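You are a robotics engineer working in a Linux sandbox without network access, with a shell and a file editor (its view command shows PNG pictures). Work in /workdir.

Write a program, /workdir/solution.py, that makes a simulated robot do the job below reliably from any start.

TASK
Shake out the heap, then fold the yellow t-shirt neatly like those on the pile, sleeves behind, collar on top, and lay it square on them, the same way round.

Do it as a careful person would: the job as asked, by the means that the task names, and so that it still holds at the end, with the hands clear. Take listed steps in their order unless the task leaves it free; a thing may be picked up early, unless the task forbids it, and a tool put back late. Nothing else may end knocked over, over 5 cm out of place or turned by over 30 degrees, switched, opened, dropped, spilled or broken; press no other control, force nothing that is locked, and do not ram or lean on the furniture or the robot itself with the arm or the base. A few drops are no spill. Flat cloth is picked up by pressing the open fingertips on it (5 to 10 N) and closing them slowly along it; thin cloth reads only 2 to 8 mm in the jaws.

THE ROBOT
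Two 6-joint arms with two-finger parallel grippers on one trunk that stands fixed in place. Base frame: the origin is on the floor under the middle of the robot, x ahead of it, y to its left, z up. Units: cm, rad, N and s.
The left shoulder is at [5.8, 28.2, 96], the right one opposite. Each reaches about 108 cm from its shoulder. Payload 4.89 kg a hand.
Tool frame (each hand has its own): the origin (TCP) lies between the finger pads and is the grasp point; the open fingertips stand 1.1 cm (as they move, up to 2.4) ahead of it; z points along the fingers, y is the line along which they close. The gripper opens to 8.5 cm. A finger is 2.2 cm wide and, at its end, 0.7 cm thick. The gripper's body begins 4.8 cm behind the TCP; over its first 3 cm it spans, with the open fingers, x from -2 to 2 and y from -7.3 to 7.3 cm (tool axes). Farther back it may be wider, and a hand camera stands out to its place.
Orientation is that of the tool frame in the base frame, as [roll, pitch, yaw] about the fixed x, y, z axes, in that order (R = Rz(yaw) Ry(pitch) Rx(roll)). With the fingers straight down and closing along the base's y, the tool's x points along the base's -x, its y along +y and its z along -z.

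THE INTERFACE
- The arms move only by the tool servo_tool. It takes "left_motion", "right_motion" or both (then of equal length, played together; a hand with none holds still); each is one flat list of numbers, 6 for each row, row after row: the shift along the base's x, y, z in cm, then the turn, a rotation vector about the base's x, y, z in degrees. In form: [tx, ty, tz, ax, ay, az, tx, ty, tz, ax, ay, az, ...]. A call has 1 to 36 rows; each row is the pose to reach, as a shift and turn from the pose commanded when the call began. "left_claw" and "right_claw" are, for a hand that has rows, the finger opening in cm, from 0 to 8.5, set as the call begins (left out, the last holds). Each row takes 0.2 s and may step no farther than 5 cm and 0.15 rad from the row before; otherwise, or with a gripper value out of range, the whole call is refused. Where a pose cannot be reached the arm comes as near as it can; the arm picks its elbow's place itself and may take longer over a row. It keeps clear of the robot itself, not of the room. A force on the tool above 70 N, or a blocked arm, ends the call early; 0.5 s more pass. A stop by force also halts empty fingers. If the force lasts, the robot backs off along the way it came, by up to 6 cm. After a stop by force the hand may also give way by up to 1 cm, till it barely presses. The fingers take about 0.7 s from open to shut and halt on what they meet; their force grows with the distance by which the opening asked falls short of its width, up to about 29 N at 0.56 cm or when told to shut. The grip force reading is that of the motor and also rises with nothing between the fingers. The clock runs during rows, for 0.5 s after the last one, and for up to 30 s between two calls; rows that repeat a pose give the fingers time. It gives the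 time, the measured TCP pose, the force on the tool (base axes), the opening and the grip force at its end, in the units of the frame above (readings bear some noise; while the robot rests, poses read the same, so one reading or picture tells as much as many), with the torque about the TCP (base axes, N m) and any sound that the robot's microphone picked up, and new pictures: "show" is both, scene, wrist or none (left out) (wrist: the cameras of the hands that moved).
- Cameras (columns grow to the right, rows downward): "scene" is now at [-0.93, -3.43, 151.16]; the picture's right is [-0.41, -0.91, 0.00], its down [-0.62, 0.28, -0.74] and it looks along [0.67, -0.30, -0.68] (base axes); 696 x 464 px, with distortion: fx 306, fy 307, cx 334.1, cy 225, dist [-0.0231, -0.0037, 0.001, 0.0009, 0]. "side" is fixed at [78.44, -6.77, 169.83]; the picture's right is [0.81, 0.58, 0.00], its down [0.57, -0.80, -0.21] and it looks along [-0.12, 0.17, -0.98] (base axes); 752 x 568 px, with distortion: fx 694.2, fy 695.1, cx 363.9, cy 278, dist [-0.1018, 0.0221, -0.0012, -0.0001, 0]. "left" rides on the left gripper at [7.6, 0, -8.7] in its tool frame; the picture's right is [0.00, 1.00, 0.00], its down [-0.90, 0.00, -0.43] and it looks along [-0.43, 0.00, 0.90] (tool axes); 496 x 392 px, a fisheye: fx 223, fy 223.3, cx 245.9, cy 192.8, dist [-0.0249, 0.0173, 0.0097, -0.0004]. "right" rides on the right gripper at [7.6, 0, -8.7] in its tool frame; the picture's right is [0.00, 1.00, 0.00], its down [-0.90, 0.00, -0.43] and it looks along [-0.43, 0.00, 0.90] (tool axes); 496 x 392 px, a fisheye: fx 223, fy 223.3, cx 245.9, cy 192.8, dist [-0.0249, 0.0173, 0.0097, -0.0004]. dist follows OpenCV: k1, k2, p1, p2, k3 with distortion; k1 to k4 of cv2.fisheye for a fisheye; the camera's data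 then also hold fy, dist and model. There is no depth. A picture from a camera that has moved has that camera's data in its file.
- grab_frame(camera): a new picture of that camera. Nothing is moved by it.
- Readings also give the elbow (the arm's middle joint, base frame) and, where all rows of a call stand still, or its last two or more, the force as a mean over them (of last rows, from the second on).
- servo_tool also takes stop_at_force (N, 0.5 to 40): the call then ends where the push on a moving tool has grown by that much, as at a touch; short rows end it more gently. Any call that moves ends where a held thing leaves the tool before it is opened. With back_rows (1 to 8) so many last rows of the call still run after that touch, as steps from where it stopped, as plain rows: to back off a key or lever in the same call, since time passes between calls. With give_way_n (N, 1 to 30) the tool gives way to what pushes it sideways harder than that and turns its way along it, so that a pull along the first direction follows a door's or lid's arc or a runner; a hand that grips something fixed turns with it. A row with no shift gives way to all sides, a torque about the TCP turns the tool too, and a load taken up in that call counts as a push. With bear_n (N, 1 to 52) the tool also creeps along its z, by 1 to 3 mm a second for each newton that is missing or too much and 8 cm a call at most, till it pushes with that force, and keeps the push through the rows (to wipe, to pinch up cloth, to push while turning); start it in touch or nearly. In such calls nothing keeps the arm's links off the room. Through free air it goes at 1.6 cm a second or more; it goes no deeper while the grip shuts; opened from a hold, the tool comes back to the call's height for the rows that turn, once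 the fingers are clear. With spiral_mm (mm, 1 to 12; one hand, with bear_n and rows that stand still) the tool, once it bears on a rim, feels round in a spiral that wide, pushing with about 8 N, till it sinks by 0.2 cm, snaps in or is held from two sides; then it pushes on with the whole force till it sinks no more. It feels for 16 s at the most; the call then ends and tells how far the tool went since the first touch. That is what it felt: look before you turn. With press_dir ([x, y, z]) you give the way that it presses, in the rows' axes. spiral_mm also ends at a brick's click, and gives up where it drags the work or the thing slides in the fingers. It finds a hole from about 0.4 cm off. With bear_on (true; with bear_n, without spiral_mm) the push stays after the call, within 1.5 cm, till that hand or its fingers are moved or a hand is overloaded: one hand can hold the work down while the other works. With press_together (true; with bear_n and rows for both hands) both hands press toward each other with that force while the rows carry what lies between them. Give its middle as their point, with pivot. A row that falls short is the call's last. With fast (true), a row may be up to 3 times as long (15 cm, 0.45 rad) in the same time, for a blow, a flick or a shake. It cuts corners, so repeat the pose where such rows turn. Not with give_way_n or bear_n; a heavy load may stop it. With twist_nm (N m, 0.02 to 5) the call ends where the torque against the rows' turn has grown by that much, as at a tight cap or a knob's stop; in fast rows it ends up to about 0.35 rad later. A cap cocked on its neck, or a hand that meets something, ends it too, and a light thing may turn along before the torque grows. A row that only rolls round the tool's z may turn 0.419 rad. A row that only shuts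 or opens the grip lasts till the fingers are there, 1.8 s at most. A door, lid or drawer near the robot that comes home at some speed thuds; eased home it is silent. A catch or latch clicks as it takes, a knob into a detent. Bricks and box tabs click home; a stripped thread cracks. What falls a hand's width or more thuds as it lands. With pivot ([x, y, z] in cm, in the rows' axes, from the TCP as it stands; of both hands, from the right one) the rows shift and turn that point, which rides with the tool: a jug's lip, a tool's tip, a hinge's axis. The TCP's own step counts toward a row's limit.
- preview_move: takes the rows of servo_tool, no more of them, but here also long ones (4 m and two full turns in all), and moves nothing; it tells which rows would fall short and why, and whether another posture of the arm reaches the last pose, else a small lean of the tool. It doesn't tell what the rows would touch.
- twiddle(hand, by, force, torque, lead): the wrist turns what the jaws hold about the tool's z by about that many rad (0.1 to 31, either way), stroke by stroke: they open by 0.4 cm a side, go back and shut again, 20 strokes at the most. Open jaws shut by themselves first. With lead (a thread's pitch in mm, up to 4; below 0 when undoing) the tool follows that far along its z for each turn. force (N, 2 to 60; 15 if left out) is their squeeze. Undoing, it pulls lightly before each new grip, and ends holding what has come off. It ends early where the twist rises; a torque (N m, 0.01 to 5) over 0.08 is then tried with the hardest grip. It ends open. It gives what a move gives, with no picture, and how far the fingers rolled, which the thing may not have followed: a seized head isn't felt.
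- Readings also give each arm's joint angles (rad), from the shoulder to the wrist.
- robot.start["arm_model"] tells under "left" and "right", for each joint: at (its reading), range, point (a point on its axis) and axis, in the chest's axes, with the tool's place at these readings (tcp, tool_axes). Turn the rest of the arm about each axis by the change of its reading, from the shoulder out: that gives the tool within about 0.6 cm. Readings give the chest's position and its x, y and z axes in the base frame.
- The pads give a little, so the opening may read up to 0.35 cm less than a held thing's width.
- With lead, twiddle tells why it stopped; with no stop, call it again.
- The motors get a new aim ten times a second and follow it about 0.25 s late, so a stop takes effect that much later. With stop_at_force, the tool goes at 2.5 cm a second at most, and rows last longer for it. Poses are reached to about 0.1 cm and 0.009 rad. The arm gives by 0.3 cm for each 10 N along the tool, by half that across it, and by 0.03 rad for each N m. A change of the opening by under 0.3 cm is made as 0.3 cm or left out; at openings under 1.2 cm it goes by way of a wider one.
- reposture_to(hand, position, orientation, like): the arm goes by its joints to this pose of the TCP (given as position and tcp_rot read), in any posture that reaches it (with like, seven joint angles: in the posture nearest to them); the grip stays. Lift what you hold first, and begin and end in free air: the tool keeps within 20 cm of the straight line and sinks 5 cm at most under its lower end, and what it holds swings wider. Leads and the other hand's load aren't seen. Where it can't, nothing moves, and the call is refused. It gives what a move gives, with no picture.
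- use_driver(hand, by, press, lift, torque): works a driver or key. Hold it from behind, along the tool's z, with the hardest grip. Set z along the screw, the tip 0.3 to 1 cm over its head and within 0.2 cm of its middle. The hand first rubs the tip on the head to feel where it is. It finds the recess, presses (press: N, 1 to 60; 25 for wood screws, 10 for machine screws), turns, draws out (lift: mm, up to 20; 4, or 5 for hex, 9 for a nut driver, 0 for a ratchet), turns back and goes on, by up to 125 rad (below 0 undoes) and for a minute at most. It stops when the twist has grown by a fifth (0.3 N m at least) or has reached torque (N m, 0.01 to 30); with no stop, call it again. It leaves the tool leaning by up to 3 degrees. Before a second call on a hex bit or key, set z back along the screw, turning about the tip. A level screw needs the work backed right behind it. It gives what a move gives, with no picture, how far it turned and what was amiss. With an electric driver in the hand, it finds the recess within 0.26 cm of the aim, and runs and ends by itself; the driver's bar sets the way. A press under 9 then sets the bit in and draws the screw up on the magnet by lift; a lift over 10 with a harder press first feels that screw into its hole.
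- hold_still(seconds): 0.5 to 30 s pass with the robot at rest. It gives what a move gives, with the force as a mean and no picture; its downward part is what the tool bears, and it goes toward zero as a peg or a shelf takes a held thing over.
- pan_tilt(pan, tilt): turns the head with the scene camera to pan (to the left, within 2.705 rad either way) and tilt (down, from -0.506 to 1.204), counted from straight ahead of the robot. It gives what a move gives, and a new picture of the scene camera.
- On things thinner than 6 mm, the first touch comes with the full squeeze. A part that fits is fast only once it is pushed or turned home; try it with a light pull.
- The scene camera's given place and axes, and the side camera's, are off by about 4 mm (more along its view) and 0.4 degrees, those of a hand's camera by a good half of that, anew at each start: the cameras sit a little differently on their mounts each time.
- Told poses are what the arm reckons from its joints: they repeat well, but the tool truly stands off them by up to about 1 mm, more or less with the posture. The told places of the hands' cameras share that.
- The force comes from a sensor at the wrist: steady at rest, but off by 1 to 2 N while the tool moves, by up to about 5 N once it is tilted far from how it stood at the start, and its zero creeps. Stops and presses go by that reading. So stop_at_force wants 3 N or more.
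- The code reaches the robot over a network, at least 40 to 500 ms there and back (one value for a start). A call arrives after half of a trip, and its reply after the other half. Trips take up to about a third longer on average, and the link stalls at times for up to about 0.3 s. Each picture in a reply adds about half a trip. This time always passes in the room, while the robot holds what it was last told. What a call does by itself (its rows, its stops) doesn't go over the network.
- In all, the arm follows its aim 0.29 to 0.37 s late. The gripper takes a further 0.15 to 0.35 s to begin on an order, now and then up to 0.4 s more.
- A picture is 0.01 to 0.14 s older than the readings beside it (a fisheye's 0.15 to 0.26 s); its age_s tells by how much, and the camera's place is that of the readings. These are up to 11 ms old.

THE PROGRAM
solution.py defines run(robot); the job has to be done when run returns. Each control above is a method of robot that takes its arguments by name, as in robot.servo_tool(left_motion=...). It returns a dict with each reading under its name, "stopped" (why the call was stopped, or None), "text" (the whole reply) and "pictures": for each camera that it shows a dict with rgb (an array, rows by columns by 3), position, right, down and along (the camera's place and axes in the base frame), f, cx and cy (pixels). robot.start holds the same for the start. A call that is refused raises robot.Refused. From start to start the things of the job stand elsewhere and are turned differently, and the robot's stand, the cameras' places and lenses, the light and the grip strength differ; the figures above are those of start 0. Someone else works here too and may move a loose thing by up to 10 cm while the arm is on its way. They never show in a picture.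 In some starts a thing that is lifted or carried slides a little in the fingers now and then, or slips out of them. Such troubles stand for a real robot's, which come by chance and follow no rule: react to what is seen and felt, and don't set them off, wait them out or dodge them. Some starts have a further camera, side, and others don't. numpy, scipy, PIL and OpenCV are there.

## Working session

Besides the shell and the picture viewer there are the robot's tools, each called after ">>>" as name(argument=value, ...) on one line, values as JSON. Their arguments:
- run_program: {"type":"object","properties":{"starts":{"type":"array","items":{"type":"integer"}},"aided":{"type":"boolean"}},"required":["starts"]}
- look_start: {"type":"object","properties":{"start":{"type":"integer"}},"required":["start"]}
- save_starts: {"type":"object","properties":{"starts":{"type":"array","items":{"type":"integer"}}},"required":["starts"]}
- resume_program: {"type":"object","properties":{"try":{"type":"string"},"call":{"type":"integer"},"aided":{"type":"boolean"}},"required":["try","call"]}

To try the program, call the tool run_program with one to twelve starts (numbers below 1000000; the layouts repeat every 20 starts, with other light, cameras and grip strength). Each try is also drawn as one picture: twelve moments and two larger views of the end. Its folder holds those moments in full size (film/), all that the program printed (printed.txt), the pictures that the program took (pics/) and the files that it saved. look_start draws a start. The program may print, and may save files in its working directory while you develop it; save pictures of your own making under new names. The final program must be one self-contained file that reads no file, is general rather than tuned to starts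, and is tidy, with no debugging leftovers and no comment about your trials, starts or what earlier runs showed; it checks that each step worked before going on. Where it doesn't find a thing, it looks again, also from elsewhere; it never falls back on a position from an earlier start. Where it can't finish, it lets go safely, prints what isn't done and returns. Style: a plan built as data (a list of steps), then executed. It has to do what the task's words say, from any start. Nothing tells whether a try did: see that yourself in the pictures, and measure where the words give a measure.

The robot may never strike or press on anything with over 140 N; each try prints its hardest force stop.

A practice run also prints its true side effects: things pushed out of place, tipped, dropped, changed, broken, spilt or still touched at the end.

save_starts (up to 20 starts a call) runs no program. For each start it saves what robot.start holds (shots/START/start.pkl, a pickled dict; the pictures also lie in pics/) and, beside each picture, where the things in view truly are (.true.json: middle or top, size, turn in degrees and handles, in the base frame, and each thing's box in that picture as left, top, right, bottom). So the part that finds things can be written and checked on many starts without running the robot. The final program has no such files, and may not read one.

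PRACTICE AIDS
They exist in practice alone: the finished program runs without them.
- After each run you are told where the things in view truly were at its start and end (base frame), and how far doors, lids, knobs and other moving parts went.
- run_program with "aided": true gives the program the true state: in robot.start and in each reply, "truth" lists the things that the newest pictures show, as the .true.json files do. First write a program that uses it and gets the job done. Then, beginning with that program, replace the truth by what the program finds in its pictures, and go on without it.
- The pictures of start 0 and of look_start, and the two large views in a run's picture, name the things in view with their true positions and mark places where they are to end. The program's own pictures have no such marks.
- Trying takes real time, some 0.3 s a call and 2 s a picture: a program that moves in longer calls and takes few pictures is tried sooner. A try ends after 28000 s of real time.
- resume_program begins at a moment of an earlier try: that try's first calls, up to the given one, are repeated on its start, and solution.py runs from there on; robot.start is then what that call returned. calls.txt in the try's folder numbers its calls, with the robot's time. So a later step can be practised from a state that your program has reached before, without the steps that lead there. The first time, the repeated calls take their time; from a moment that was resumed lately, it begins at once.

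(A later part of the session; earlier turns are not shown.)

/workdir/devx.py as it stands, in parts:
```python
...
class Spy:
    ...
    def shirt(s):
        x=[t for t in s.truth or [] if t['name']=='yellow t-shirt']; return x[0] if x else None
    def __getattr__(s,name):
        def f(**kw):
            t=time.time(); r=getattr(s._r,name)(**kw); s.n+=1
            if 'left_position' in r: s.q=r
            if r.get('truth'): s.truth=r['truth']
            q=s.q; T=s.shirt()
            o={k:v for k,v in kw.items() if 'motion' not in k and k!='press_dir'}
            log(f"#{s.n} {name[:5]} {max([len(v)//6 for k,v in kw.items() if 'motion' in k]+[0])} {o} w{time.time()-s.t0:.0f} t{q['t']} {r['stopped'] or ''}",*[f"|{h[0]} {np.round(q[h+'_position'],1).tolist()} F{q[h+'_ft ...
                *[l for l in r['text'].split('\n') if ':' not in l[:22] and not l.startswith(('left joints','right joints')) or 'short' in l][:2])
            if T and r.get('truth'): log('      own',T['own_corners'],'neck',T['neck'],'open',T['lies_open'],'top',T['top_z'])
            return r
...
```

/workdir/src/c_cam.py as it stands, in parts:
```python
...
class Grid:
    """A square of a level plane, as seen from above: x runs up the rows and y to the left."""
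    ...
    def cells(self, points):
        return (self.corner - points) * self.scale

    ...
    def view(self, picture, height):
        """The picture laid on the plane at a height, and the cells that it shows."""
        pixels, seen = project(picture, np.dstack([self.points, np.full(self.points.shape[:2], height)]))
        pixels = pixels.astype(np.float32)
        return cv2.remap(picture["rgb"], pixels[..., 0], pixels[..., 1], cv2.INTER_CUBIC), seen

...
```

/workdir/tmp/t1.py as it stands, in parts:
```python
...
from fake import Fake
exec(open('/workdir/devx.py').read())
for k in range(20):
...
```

View /workdir/tmp/a.png

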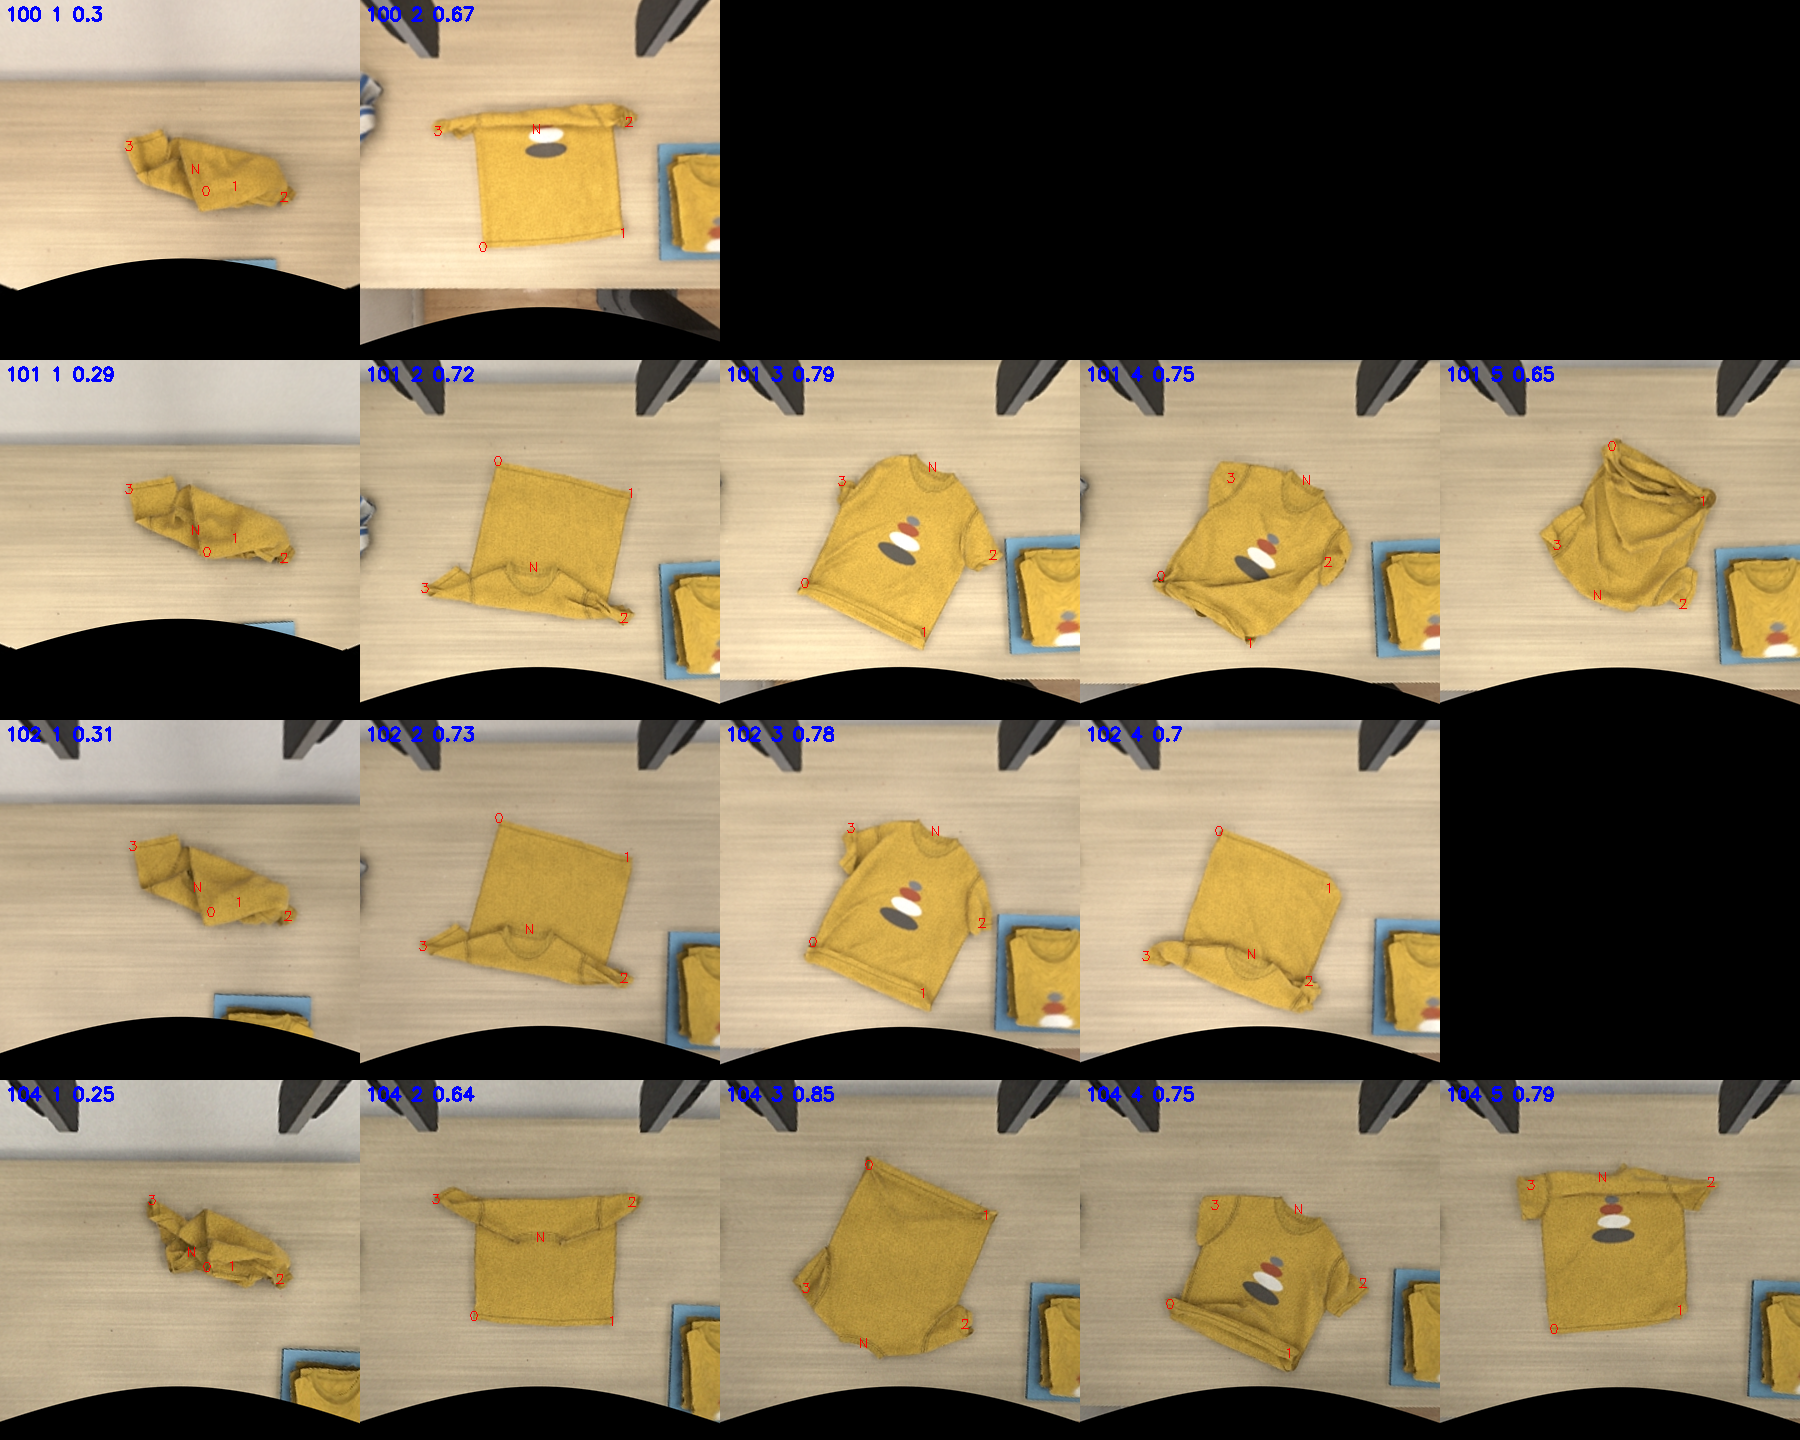

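View /workdir/tmp/b.png

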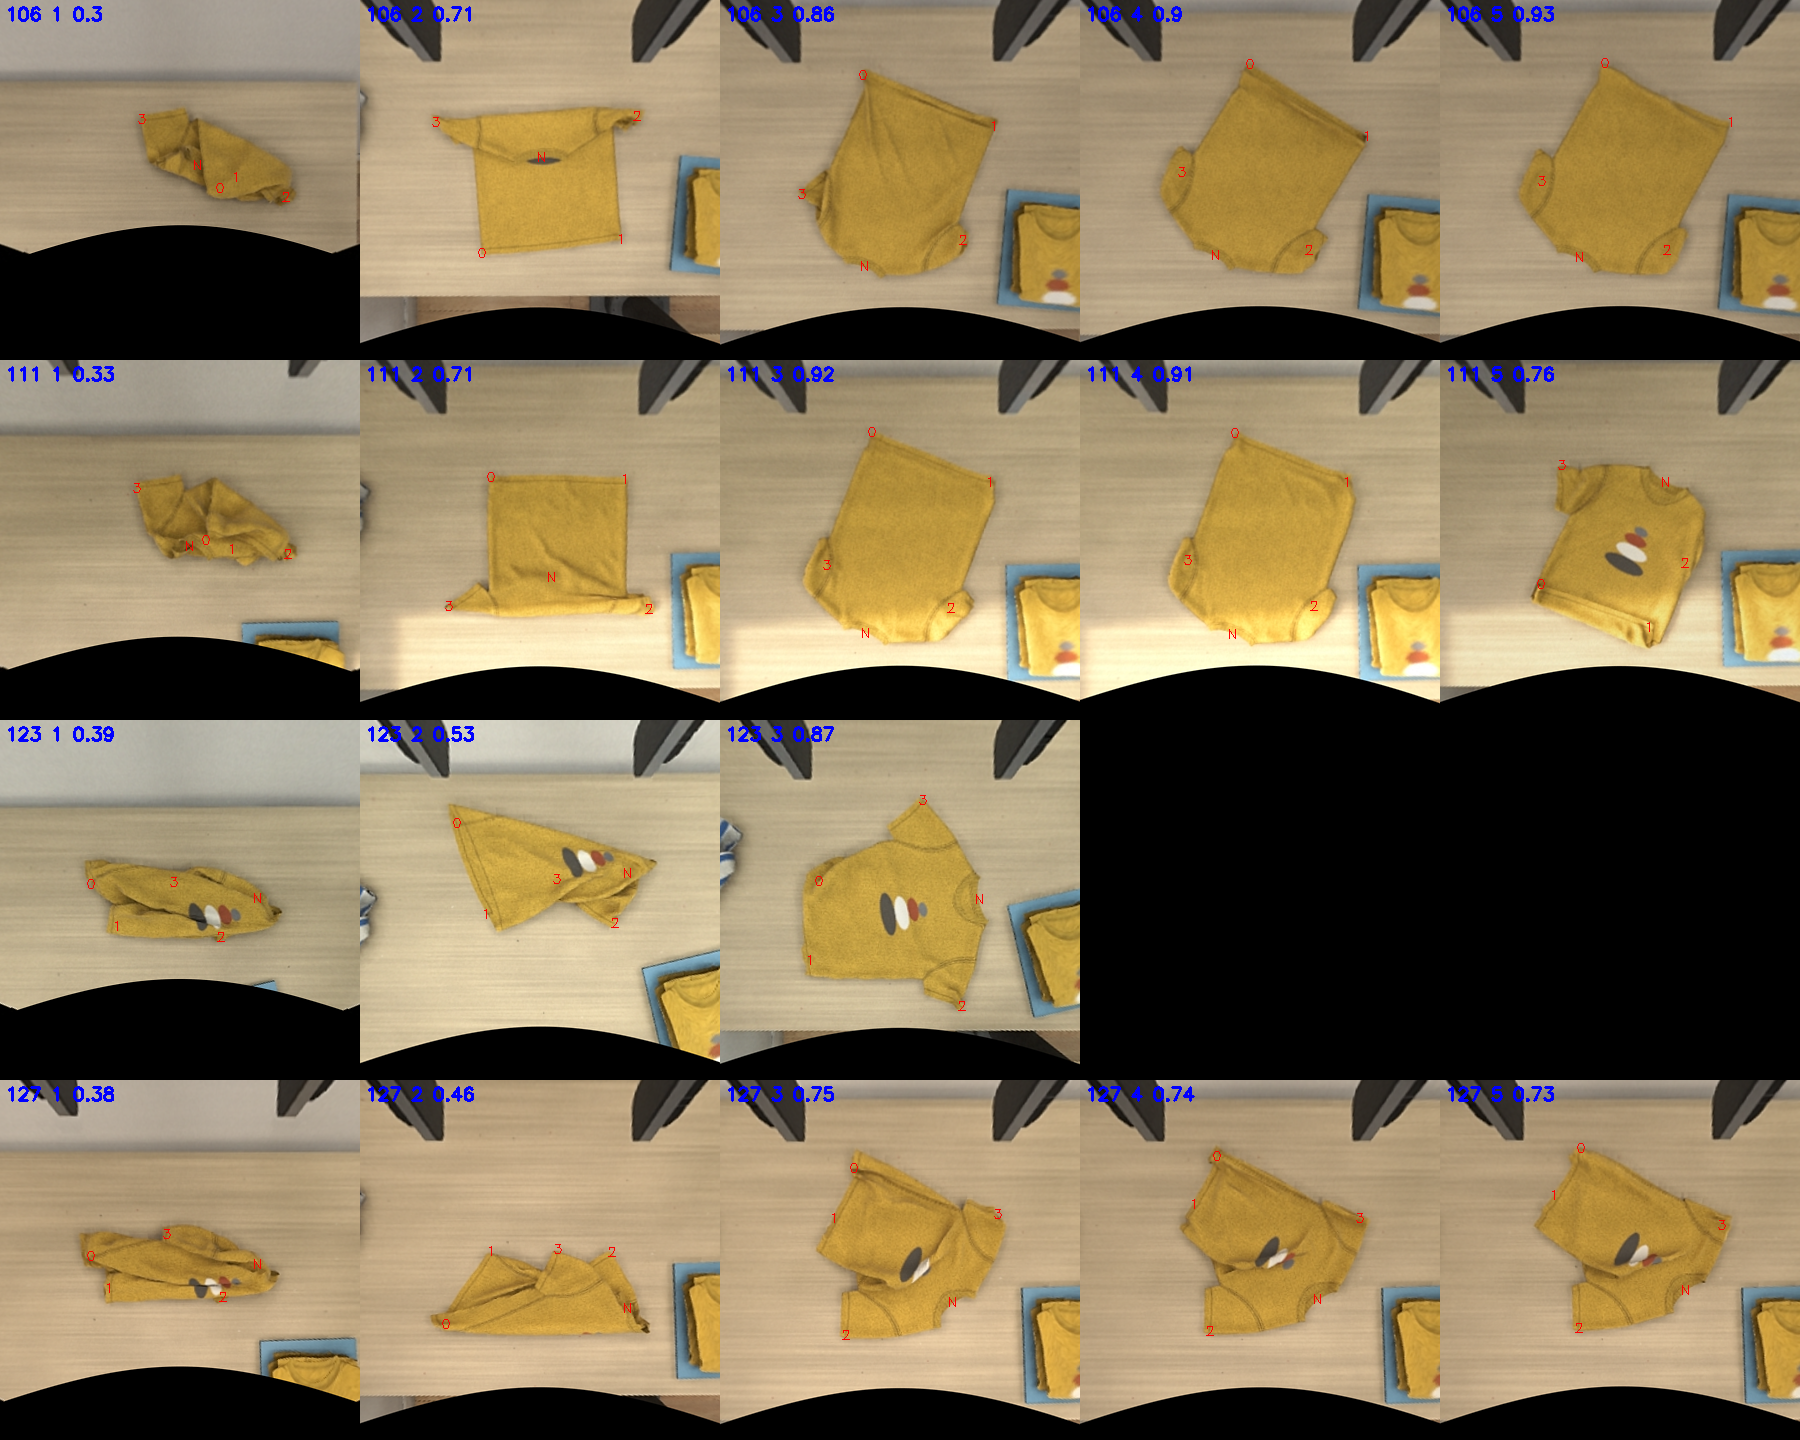

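View /workdir/tmp/c.png

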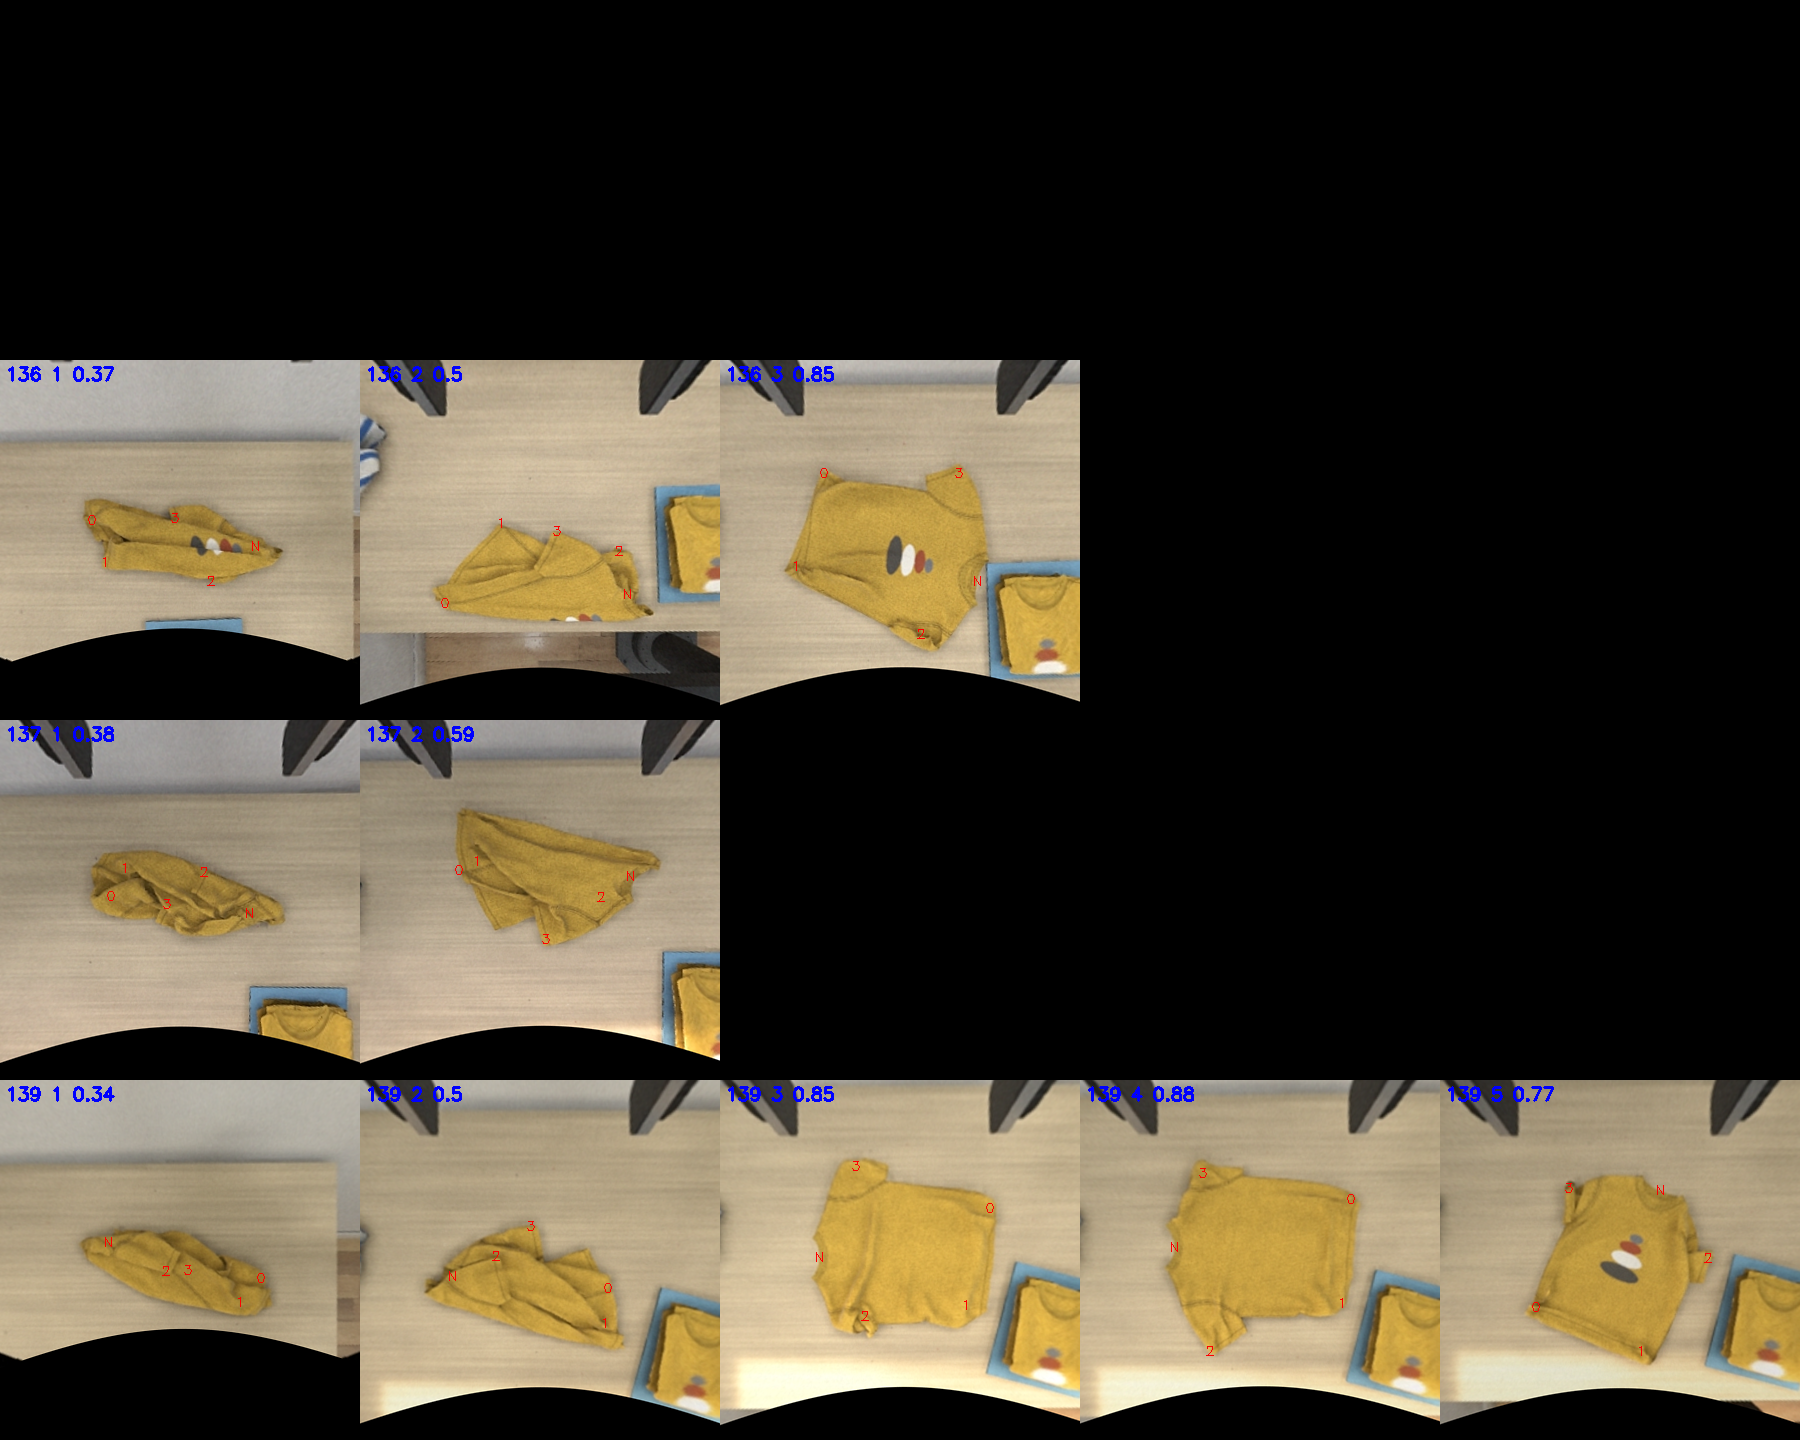

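```bash
cd /workdir; python3 -c "
import json
L=json.load(open('layouts.json'))
for k,v in L.items(): print(k,v)
"; grep -v own runs/005_start111/log.txt | cut -c1-260 | head -62
```

```text
0 {'px': 49.0, 'py': 13.5, 'yaw': 1.0, 'xb': 108.0, 'ye': -25.0}
1 {'px': 48.8, 'py': 10.8, 'yaw': 3.0, 'xb': 108.8, 'ye': -24.7}
2 {'px': 40.9, 'py': 12.5, 'yaw': -2.0, 'xb': 103.4, 'ye': -20.0}
3 {'px': 47.4, 'py': 12.4, 'yaw': 13.0, 'xb': 109.4, 'ye': -25.1}
4 {'px': 41.7, 'py': -0.4, 'yaw': -2.0, 'xb': 102.7, 'ye': -31.9}
5 {'px': 43.4, 'py': 18.5, 'yaw': -8.0, 'xb': 101.4, 'ye': -20.0}
6 {'px': 52.0, 'py': 5.3, 'yaw': -5.0, 'xb': 113.0, 'ye': -24.7}
7 {'px': 46.3, 'py': -0.4, 'yaw': 2.0, 'xb': 108.8, 'ye': -30.4}
8 {'px': 44.6, 'py': 20.8, 'yaw': -7.0, 'xb': 108.6, 'ye': -10.2}
9 {'px': 45.6, 'py': 20.6, 'yaw': 9.0, 'xb': 102.6, 'ye': -19.9}
10 {'px': 49.4, 'py': 23.9, 'yaw': 0.0, 'xb': 108.4, 'ye': -9.100000000000001}
11 {'px': 46.8, 'py': 1.9, 'yaw': 1.0, 'xb': 108.8, 'ye': -29.1}
12 {'px': 51.3, 'py': -2.6, 'yaw': 2.0, 'xb': 113.8, 'ye': -40.1}
13 {'px': 43.1, 'py': 60.7, 'yaw': -14.0, 'xb': 102.6, 'ye': 19.700000000000003}
14 {'px': 46.8, 'py': 19.9, 'yaw': -3.0, 'xb': 101.8, 'ye': -18.6}
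15 {'px': 42.1, 'py': 23.6, 'yaw': -10.0, 'xb': 101.6, 'ye': -14.899999999999999}
16 {'px': 49.2, 'py': 25.0, 'yaw': 2.0, 'xb': 110.2, 'ye': -14.0}
17 {'px': 39.9, 'py': 11.8, 'yaw': -1.0, 'xb': 102.4, 'ye': -20.2}
18 {'px': 46.9, 'py': 35.9, 'yaw': -3.0, 'xb': 107.4, 'ye': -5.600000000000001}
19 {'px': 41.8, 'py': 8.1, 'yaw': -15.0, 'xb': 102.3, 'ye': -29.9}
#1 pan_t 0 {'pan': 0.45, 'tilt': 0.55} w3 t1.4 
#2 servo 12 {'left_claw': 8.5, 'right_claw': 8.5, 'show': 'wrist'} w9 t4.5  |l [82.6, -7.7, 110.0] F[0.4, 0.2, 1.1] w8.52 |r [57.8, -46.5, 108.0] F[0.0, 0.3, -0.1] w8.52
drape (np.float64(11.1201938253052), array([77.8,  4.9]), np.float64(-10.0), 1)
#3 servo 7 {'left_claw': 4.0, 'right_claw': 4.0} w12 t6.8  |l [73.5, -11.0, 88.9] F[0.4, -0.2, -0.3] w3.99 |r [57.8, -46.6, 108.1] F[-0.2, 0.4, 0.2] w3.96
#4 servo 4 {'left_claw': 4.0} w26 t8.4  |l [73.4, -11.1, 77.0] F[0.1, -0.3, 1.2] w4.05
#5 servo 2 {'bear_n': 6.7} w43 t9.5  |l [73.4, -11.1, 76.8] F[0.0, 0.3, 4.2] w4.05
#6 servo 1 {'bear_n': 6.7, 'left_claw': 0.0} w120 t12.2  |l [73.4, -11.1, 77.0] F[-0.1, -0.9, 7.4] w0.69
#7 servo 19 {} w253 t17.7  |l [82.1, 29.5, 132.6] F[0.3, 0.1, -0.2] w0.6
#8 servo 11 {'fast': True} w352 t21.2  |l [82.1, 29.5, 132.6] F[-0.1, 0.1, 0.0] w0.6
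#9 servo 10 {} w420 t24.9  |l [86.9, 56.2, 128.9] F[0.1, 0.4, 0.4] w0.6
#10 servo 22 {} w519 t30.0  |l [77.8, 4.9, 78.2] F[0.2, 0.9, 2.1] w0.6
#11 servo 1 {'left_claw': 4.5} w548 t31.5  |l [77.8, 4.9, 78.1] F[0.0, -0.2, 0.5] w4.47
#12 servo 2 {} w563 t32.7  |l [77.8, 4.9, 87.1] F[0.5, -0.3, 0.1] w4.53
#13 servo 12 {'left_claw': 8.5, 'right_claw': 8.5, 'show': 'wrist'} w576 t35.8  |l [83.1, 29.6, 120.9] F[0.3, 0.0, -0.1] w8.52 |r [57.8, -46.6, 108.0] F[-0.3, 0.7, 0.0] w8.49
== it 1 area 582.0 open 0.33
ends 0.1961608241879938 {'left': array([95.13467338, 38.77791529, 76.9       , 56.00062075,  0.        ]), 'right': array([79.11858547,  2.53172495, 76.9       , 57.11262293,  0.        ])}
spread 39.62702848576957 8.790714671205667 (np.float64(8.790714671205667), array([77.8, 46.9]), np.float64(90.0), 1)
#14 servo 14 {'left_claw': 4.0, 'right_claw': 4.0} w581 t40.5  |l [95.2, 38.8, 87.0] F[0.2, 0.0, 0.0] w4.05 |r [79.1, 2.5, 86.9] F[-0.5, 0.5, 0.1] w3.99
#15 servo 3 {'left_claw': 4.0, 'right_claw': 4.0} w588 t41.8  |l [95.1, 38.7, 76.9] F[0.0, -0.4, 0.4] w4.05 |r [79.2, 2.5, 76.9] F[0.5, 0.4, 0.1] w3.99
#16 servo 2 {'bear_n': 7.05} w606 t42.9  |l [95.1, 38.7, 76.6] F[-0.8, 0.2, 5.0] w4.05 |r [79.1, 2.6, 76.6] F[0.4, 0.2, 4.5] w3.99
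#17 servo 1 {'bear_n': 7.05, 'left_claw': 0.0, 'right_claw': 0.0} w715 t48.6  |l [95.2, 38.7, 76.8] F[-0.6, -0.2, 7.1] w0.39 |r [79.2, 2.6, 76.7] F[-1.2, 1.4, 7.0] w0.45
margin 0.9687909830187493
#18 servo 16 {} w804 t53.5  |l [61.2, 65.7, 115.5] F[0.0, 0.0, 0.3] w0.39 |r [61.4, 28.0, 115.6] F[0.6, 2.1, -1.1] w0.45
#19 servo 25 {'stop_at_force': 3.5} w888 t58.0 stopped in row 20 (left hand): the force on the tool changed by as much as was asked; the commanded pose now lies on the row's line, as far along as the tool got |l [61.2, 73.5, 115.5] F[0.0, -3.2, 0.2] w0.36 |r [
span 51.87018362344279
spread2 6.858907971098295 (np.float64(6.858907971098295), array([49.8, 46.9]), np.float64(90.0), -1)
#20 servo 2 {} w929 t60.1  |l [66.2, 72.8, 116.0] F[-0.3, -1.1, -0.2] w0.36 |r [66.2, 21.1, 116.0] F[0.0, 2.8, -1.3] w0.45
#21 servo 11 {'fast': True} w998 t63.6  |l [66.2, 72.8, 116.0] F[0.0, -1.9, 0.0] w0.36 |r [66.2, 21.1, 116.0] F[-0.1, 2.6, -1.5] w0.45
#22 servo 8 {'show': 'scene'} w1043 t65.9  |l [84.8, 72.8, 112.0] F[-0.1, -2.2, 0.8] w0.36 |r [84.8, 20.9, 112.0] F[0.6, 3.9, -2.0] w0.45
#23 servo 15 {} w1104 t69.7  |l [49.8, 72.9, 78.1] F[0.2, -1.9, 0.4] w0.36 |r [49.8, 21.0, 78.0] F[0.2, 2.1, 0.4] w0.45
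#24 servo 1 {'left_claw': 4.5, 'right_claw': 4.5} w1133 t72.0  |l [49.8, 72.9, 78.1] F[0.3, -0.3, 0.4] w4.47 |r [49.8, 20.9, 78.0] F[0.1, 0.1, 0.3] w4.47
#25 servo 2 {} w1149 t74.1  |l [49.8, 72.9, 87.0] F[-0.2, -0.2, -0.4] w4.47 |r [49.9, 21.0, 86.9] F[0.2, 0.3, -0.2] w4.47
#26 servo 20 {'left_claw': 8.5, 'right_claw': 8.5, 'show': 'wrist'} w1156 t79.0  |l [65.6, 46.9, 121.0] F[-0.5, 0.1, 0.0] w8.49 |r [57.8, -46.5, 108.0] F[0.0, 0.5, 0.1] w8.49
== it 2 area 1267.875 open 0.71
pair 0 1 0.18070465507614736 [np.float64(89.14490260373329), np.float64(89.14490260373329)] {'left': array([78.33250691, 57.39100317, 76.9       , -0.8550974 ,  0.        ]), 'right': array([77.13295304, 27.42775282, 76.9       , 14.1449026 , 32.5       ])}
spread 29.98725230804652 10.568406798341101 (np.float64(10.568406798341101), array([85.8, 32.9]), np.float64(67.5), 1)
#27 servo 20 {'left_claw': 4.0, 'right_claw': 4.0} w1162 t83.9  |l [78.3, 57.4, 86.9] F[0.0, 0.0, 0.4] w3.99 |r [77.1, 27.5, 86.9] F[1.3, 0.0, -0.1] w4.08
#28 servo 3 {'left_claw': 4.0, 'right_claw': 4.0} w1166 t85.2  |l [78.4, 57.4, 76.9] F[-0.1, 0.0, 0.5] w3.99 |r [77.2, 27.4, 77.0] F[1.7, 0.5, -0.3] w4.08
#29 servo 2 {'bear_n': 7.15} w1179 t86.4  |l [78.4, 57.4, 76.6] F[-0.5, 0.1, 3.9] w3.99 |r [77.2, 27.4, 76.6] F[0.4, 0.1, 4.7] w4.08
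#30 servo 1 {'bear_n': 7.15, 'left_claw': 0.0, 'right_claw': 0.0} w1255 t92.1  |l [78.4, 57.3, 76.8] F[0.7, -4.2, 6.1] w0.39 |r [77.1, 27.6, 76.8] F[-0.3, 3.8, 7.9] w0.45
margin 1.2110327926398128
#31 servo 14 {} w1308 t95.8  |l [70.8, 54.4, 126.6] F[-0.5, -0.9, 0.0] w0.39 |r [60.1, 28.2, 126.5] F[1.1, 1.2, -0.5] w0.45
#32 servo 35 {'stop_at_force': 3.5} w1328 t97.6 stopped in row 6 (left hand): the force on the tool changed by as much as was asked; the commanded pose now lies on the row's line, as far along as the tool got |l [71.4, 55.9, 126.7] F[-1.2, -3.1, -0.3] w0.39 |r
span 29.940512082343698
spread2 10.1921447592686 (np.float64(10.1921447592686), array([85.8, 32.9]), np.float64(67.5), 1)
#33 servo 1 {} w1340 t98.6  |l [71.3, 55.2, 127.0] F[-0.4, -1.1, -0.1] w0.39 |r [59.8, 27.4, 127.0] F[1.5, 2.7, -1.0] w0.45
#34 servo 11 {'fast': True} w1380 t101.5  |l [71.2, 55.1, 127.1] F[-0.6, -2.2, 0.3] w0.39 |r [59.8, 27.3, 127.2] F[1.6, 1.7, -1.5] w0.45
#35 servo 9 {'show': 'scene'} w1405 t104.1  |l [49.0, 64.4, 122.8] F[-0.9, -1.6, -0.2] w0.39 |r [37.5, 36.8, 122.9] F[1.4, 2.7, -0.6] w0.45
#36 servo 20 {} w1467 t108.8  |l [91.5, 46.6, 78.1] F[-0.7, -1.7, 0.3] w0.39 |r [80.1, 19.0, 78.0] F[1.1, 1.9, -0.3] w0.45
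#37 servo 1 {'left_claw': 4.5, 'right_claw': 4.5} w1480 t110.4  |l [91.6, 46.7, 78.1] F[0.1, 0.0, 0.1] w4.47 |r [80.1, 19.0, 78.0] F[0.7, 0.6, 0.3] w4.56
#38 servo 2 {} w1482 t111.5  |l [91.6, 46.7, 87.0] F[0.0, -0.1, 0.3] w4.47 |r [80.0, 19.0, 87.0] F[1.1, -0.1, -0.1] w4.56
#39 servo 20 {'left_claw': 8.5, 'right_claw': 8.5, 'show': 'wrist'} w1489 t116.2  |l [68.5, 40.4, 121.1] F[-0.1, 0.1, -0.1] w8.49 |r [57.8, -46.5, 108.0] F[-0.2, 0.3, 0.0] w8.52
== it 3 area 1676.3125 open 0.92
pair 0 1 0.19640838167086566 [np.float64(67.43513458343513), np.float64(67.43513458343513)] {'left': array([ 92.00296314,  46.38195991,  76.9       , -22.56486542,
         0.        ]), 'right': array([ 7.99385830e+01,  2.01594058e+01,  7.69000000e+01, -6.48654166e-02,
        2.25000000e+01])}
spread 28.864712236147653 9.9177073678445 (np.float64(9.9177073678445), array([45.8, 48.9]), np.float64(67.5), -1)
#40 servo 18 {'left_claw': 4.0, 'right_claw': 4.0} w1494 t120.7  |l [92.0, 46.5, 86.9] F[-0.1, -0.5, 0.4] w3.96 |r [80.0, 20.2, 87.0] F[0.6, 0.2, 0.3] w4.08
#41 servo 3 {'left_claw': 4.0, 'right_claw': 4.0} w1499 t122.1  |l [92.0, 46.4, 76.9] F[0.0, 0.1, 0.4] w3.96 |r [80.0, 20.1, 76.9] F[0.5, 1.0, 0.3] w4.08
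#42 servo 2 {'bear_n': 7.35} w1510 t123.2  |l [92.0, 46.4, 76.6] F[-0.5, 0.3, 5.7] w3.96 |r [80.0, 20.2, 76.7] F[-0.1, -0.5, 6.0] w4.08
#43 servo 1 {'bear_n': 7.35, 'left_claw': 0.0, 'right_claw': 0.0} w1567 t128.9  |l [92.0, 46.3, 76.7] F[-0.9, -2.4, 7.2] w0.45 |r [80.0, 20.2, 76.8] F[1.8, 3.0, 6.5] w0.33
margin 1.1549971973014266
```

```bash
cd /workdir; for k in 100 137 123 102 132 136; do echo == $k; grep -v "own\|File\|^    \|Traceback" runs/005_start$k/log.txt | cut -c1-420 | tail -5; done
```

```text
== 100
#37 servo 1 {'left_claw': 4.5, 'right_claw': 4.5} w1422 t106.3  |l [55.5, 77.5, 78.1] F[-0.2, 0.0, -0.1] w4.52 |r [38.6, 48.5, 78.0] F[0.1, 1.2, -0.6] w4.52
#38 servo 2 {} w1431 t107.2  |l [55.5, 77.5, 82.5] F[0.1, 0.3, -0.2] w4.52 |r [38.6, 48.5, 78.1] F[0.3, 1.7, -1.5] w4.52 right hand out of reach, approached as far as the arm can: row 1 (row 1: the arm would meet the other arm; short by 4.4 cm and 0.017 rad)
<run_path>.Setback: a move fell short

#39 grab_ 0 {'camera': 'scene'} w1433 t107.2  taken
== 137
#37 servo 1 {'left_claw': 4.5, 'right_claw': 4.5} w1206 t113.8  |l [42.0, 73.0, 78.1] F[-0.4, -0.3, 0.2] w4.56 |r [34.0, 38.5, 78.9] F[0.4, -0.2, 0.2] w4.49
#38 servo 2 {} w1218 t115.0  |l [41.9, 73.0, 82.6] F[-0.3, 0.1, 0.0] w4.56 |r [33.9, 38.4, 80.9] F[0.4, -0.3, -0.4] w4.49 right hand out of reach, approached as far as the arm can: row 1 (row 1: the arm would meet the other arm; short by 2.5 cm and 0.0 rad)
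<run_path>.Setback: a move fell short

#39 grab_ 0 {'camera': 'scene'} w1222 t115.0  taken
== 123
margin -0.24573276933959942
#44 servo 17 {} w1389 t135.3  |l [50.3, 72.6, 105.8] F[-0.4, -0.7, -0.5] w0.32 |r [39.5, 39.7, 104.9] F[0.3, 0.6, -1.0] w0.36 right hand out of reach, approached as far as the arm can: row 8 (row 8: the arm would meet the other arm; short by 0.9 cm and 0.035 rad)
<run_path>.Setback: a move fell short

#45 grab_ 0 {'camera': 'scene'} w1392 t135.3  taken
== 102
spread 40.210469344397765 8.345729432019326 (np.float64(8.345729432019326), array([40.4, 58. ]), np.float64(75.0), -1)
#53 servo 36 {'left_claw': 4.0, 'right_claw': 4.0} w1921 t174.8  |l [45.5, 79.9, 93.0] F[0.0, -0.1, 0.4] w4.03 |r [34.9, 38.4, 93.5] F[-0.1, 0.3, -0.2] w4.0 right hand out of reach, approached as far as the arm can: row 35 (row 35: the arm would meet the other arm; short by 3.0 cm and 0.017 rad)
Refused: row 1 steps farther than a row can; nothing moved

#54 grab_ 0 {'camera': 'scene'} w1923 t174.8  taken
== 132
#6 servo 1 {'bear_n': 9.2, 'left_claw': 0.0} w242 t16.7  |l [77.1, -23.8, 77.2] F[0.2, -2.0, 9.6] w0.35
#7 servo 20 {} w363 t21.6 stopped in row 20 (left hand): the held thing left the tool; the commanded pose is now the measured one |l [87.0, 22.6, 132.6] F[-2.8, -2.5, 1.8] w0.0 stopped in row 20 (left hand): the held thing left the tool; the commanded pose is now the measured one
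<run_path>.Setback: a move was stopped: stopped in row 20 (left hand): the held thing left the tool; the commanded pose is now the measured one

#8 grab_ 0 {'camera': 'scene'} w367 t21.6  taken
== 136
ends -4.093443233745515 {'left': array([ 83.04685919,  42.59448831,  76.9       , -60.68462852,
spread 40.70276644383878 3.1512247661253667 (np.float64(3.1512247661253667), array([51.2, 72. ]), np.float64(60.0), -1)
<run_path>.Setback: no clear way for the arms

#40 grab_ 0 {'camera': 'scene'} w1349 t117.6  taken
```

```bash
cd /workdir; cat > tmp/big.py <<'E'
import sys; exec(open('/workdir/devx.py').read())
def top(f,half=36,sc=10,z=74.4):
    pic,tr,c=pickle.load(open(f,'rb')); T=[x for x in tr if x['name']=='yellow t-shirt'][0]
    c=np.array(T['centre'][:2]); g=Grid(c,half,sc); im,seen=g.view(pic,z); im=im[:,:,::-1].copy()
    for i,p in enumerate(T['own_corners']+[T['neck']]):
        q=g.cells(np.array(p[:2]))[::-1]; cv2.circle(im,(int(q[0]),int(q[1])),3,(0,0,255),-1); cv2.putText(im,'0123N'[i],(int(q[0])+4,int(q[1])+4),0,0.5,(0,0,255),1)
    for k in range(0,2*half,5):
        cv2.line(im,(k*sc,0),(k*sc,8),(0,0,0)); cv2.line(im,(0,k*sc),(8,k*sc),(0,0,0))
    return im
if __name__=='__main__':
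    ims=[top(f'runs/005_start{a}/top_{b}.pkl') for a,b in ((111,4),(123,3),(139,4),(127,4))]
    cv2.imwrite('tmp/a.png',np.vstack([np.hstack(ims[:2]),np.hstack(ims[2:])]))
E
python3 tmp/big.py
```

```text
(no output)
```

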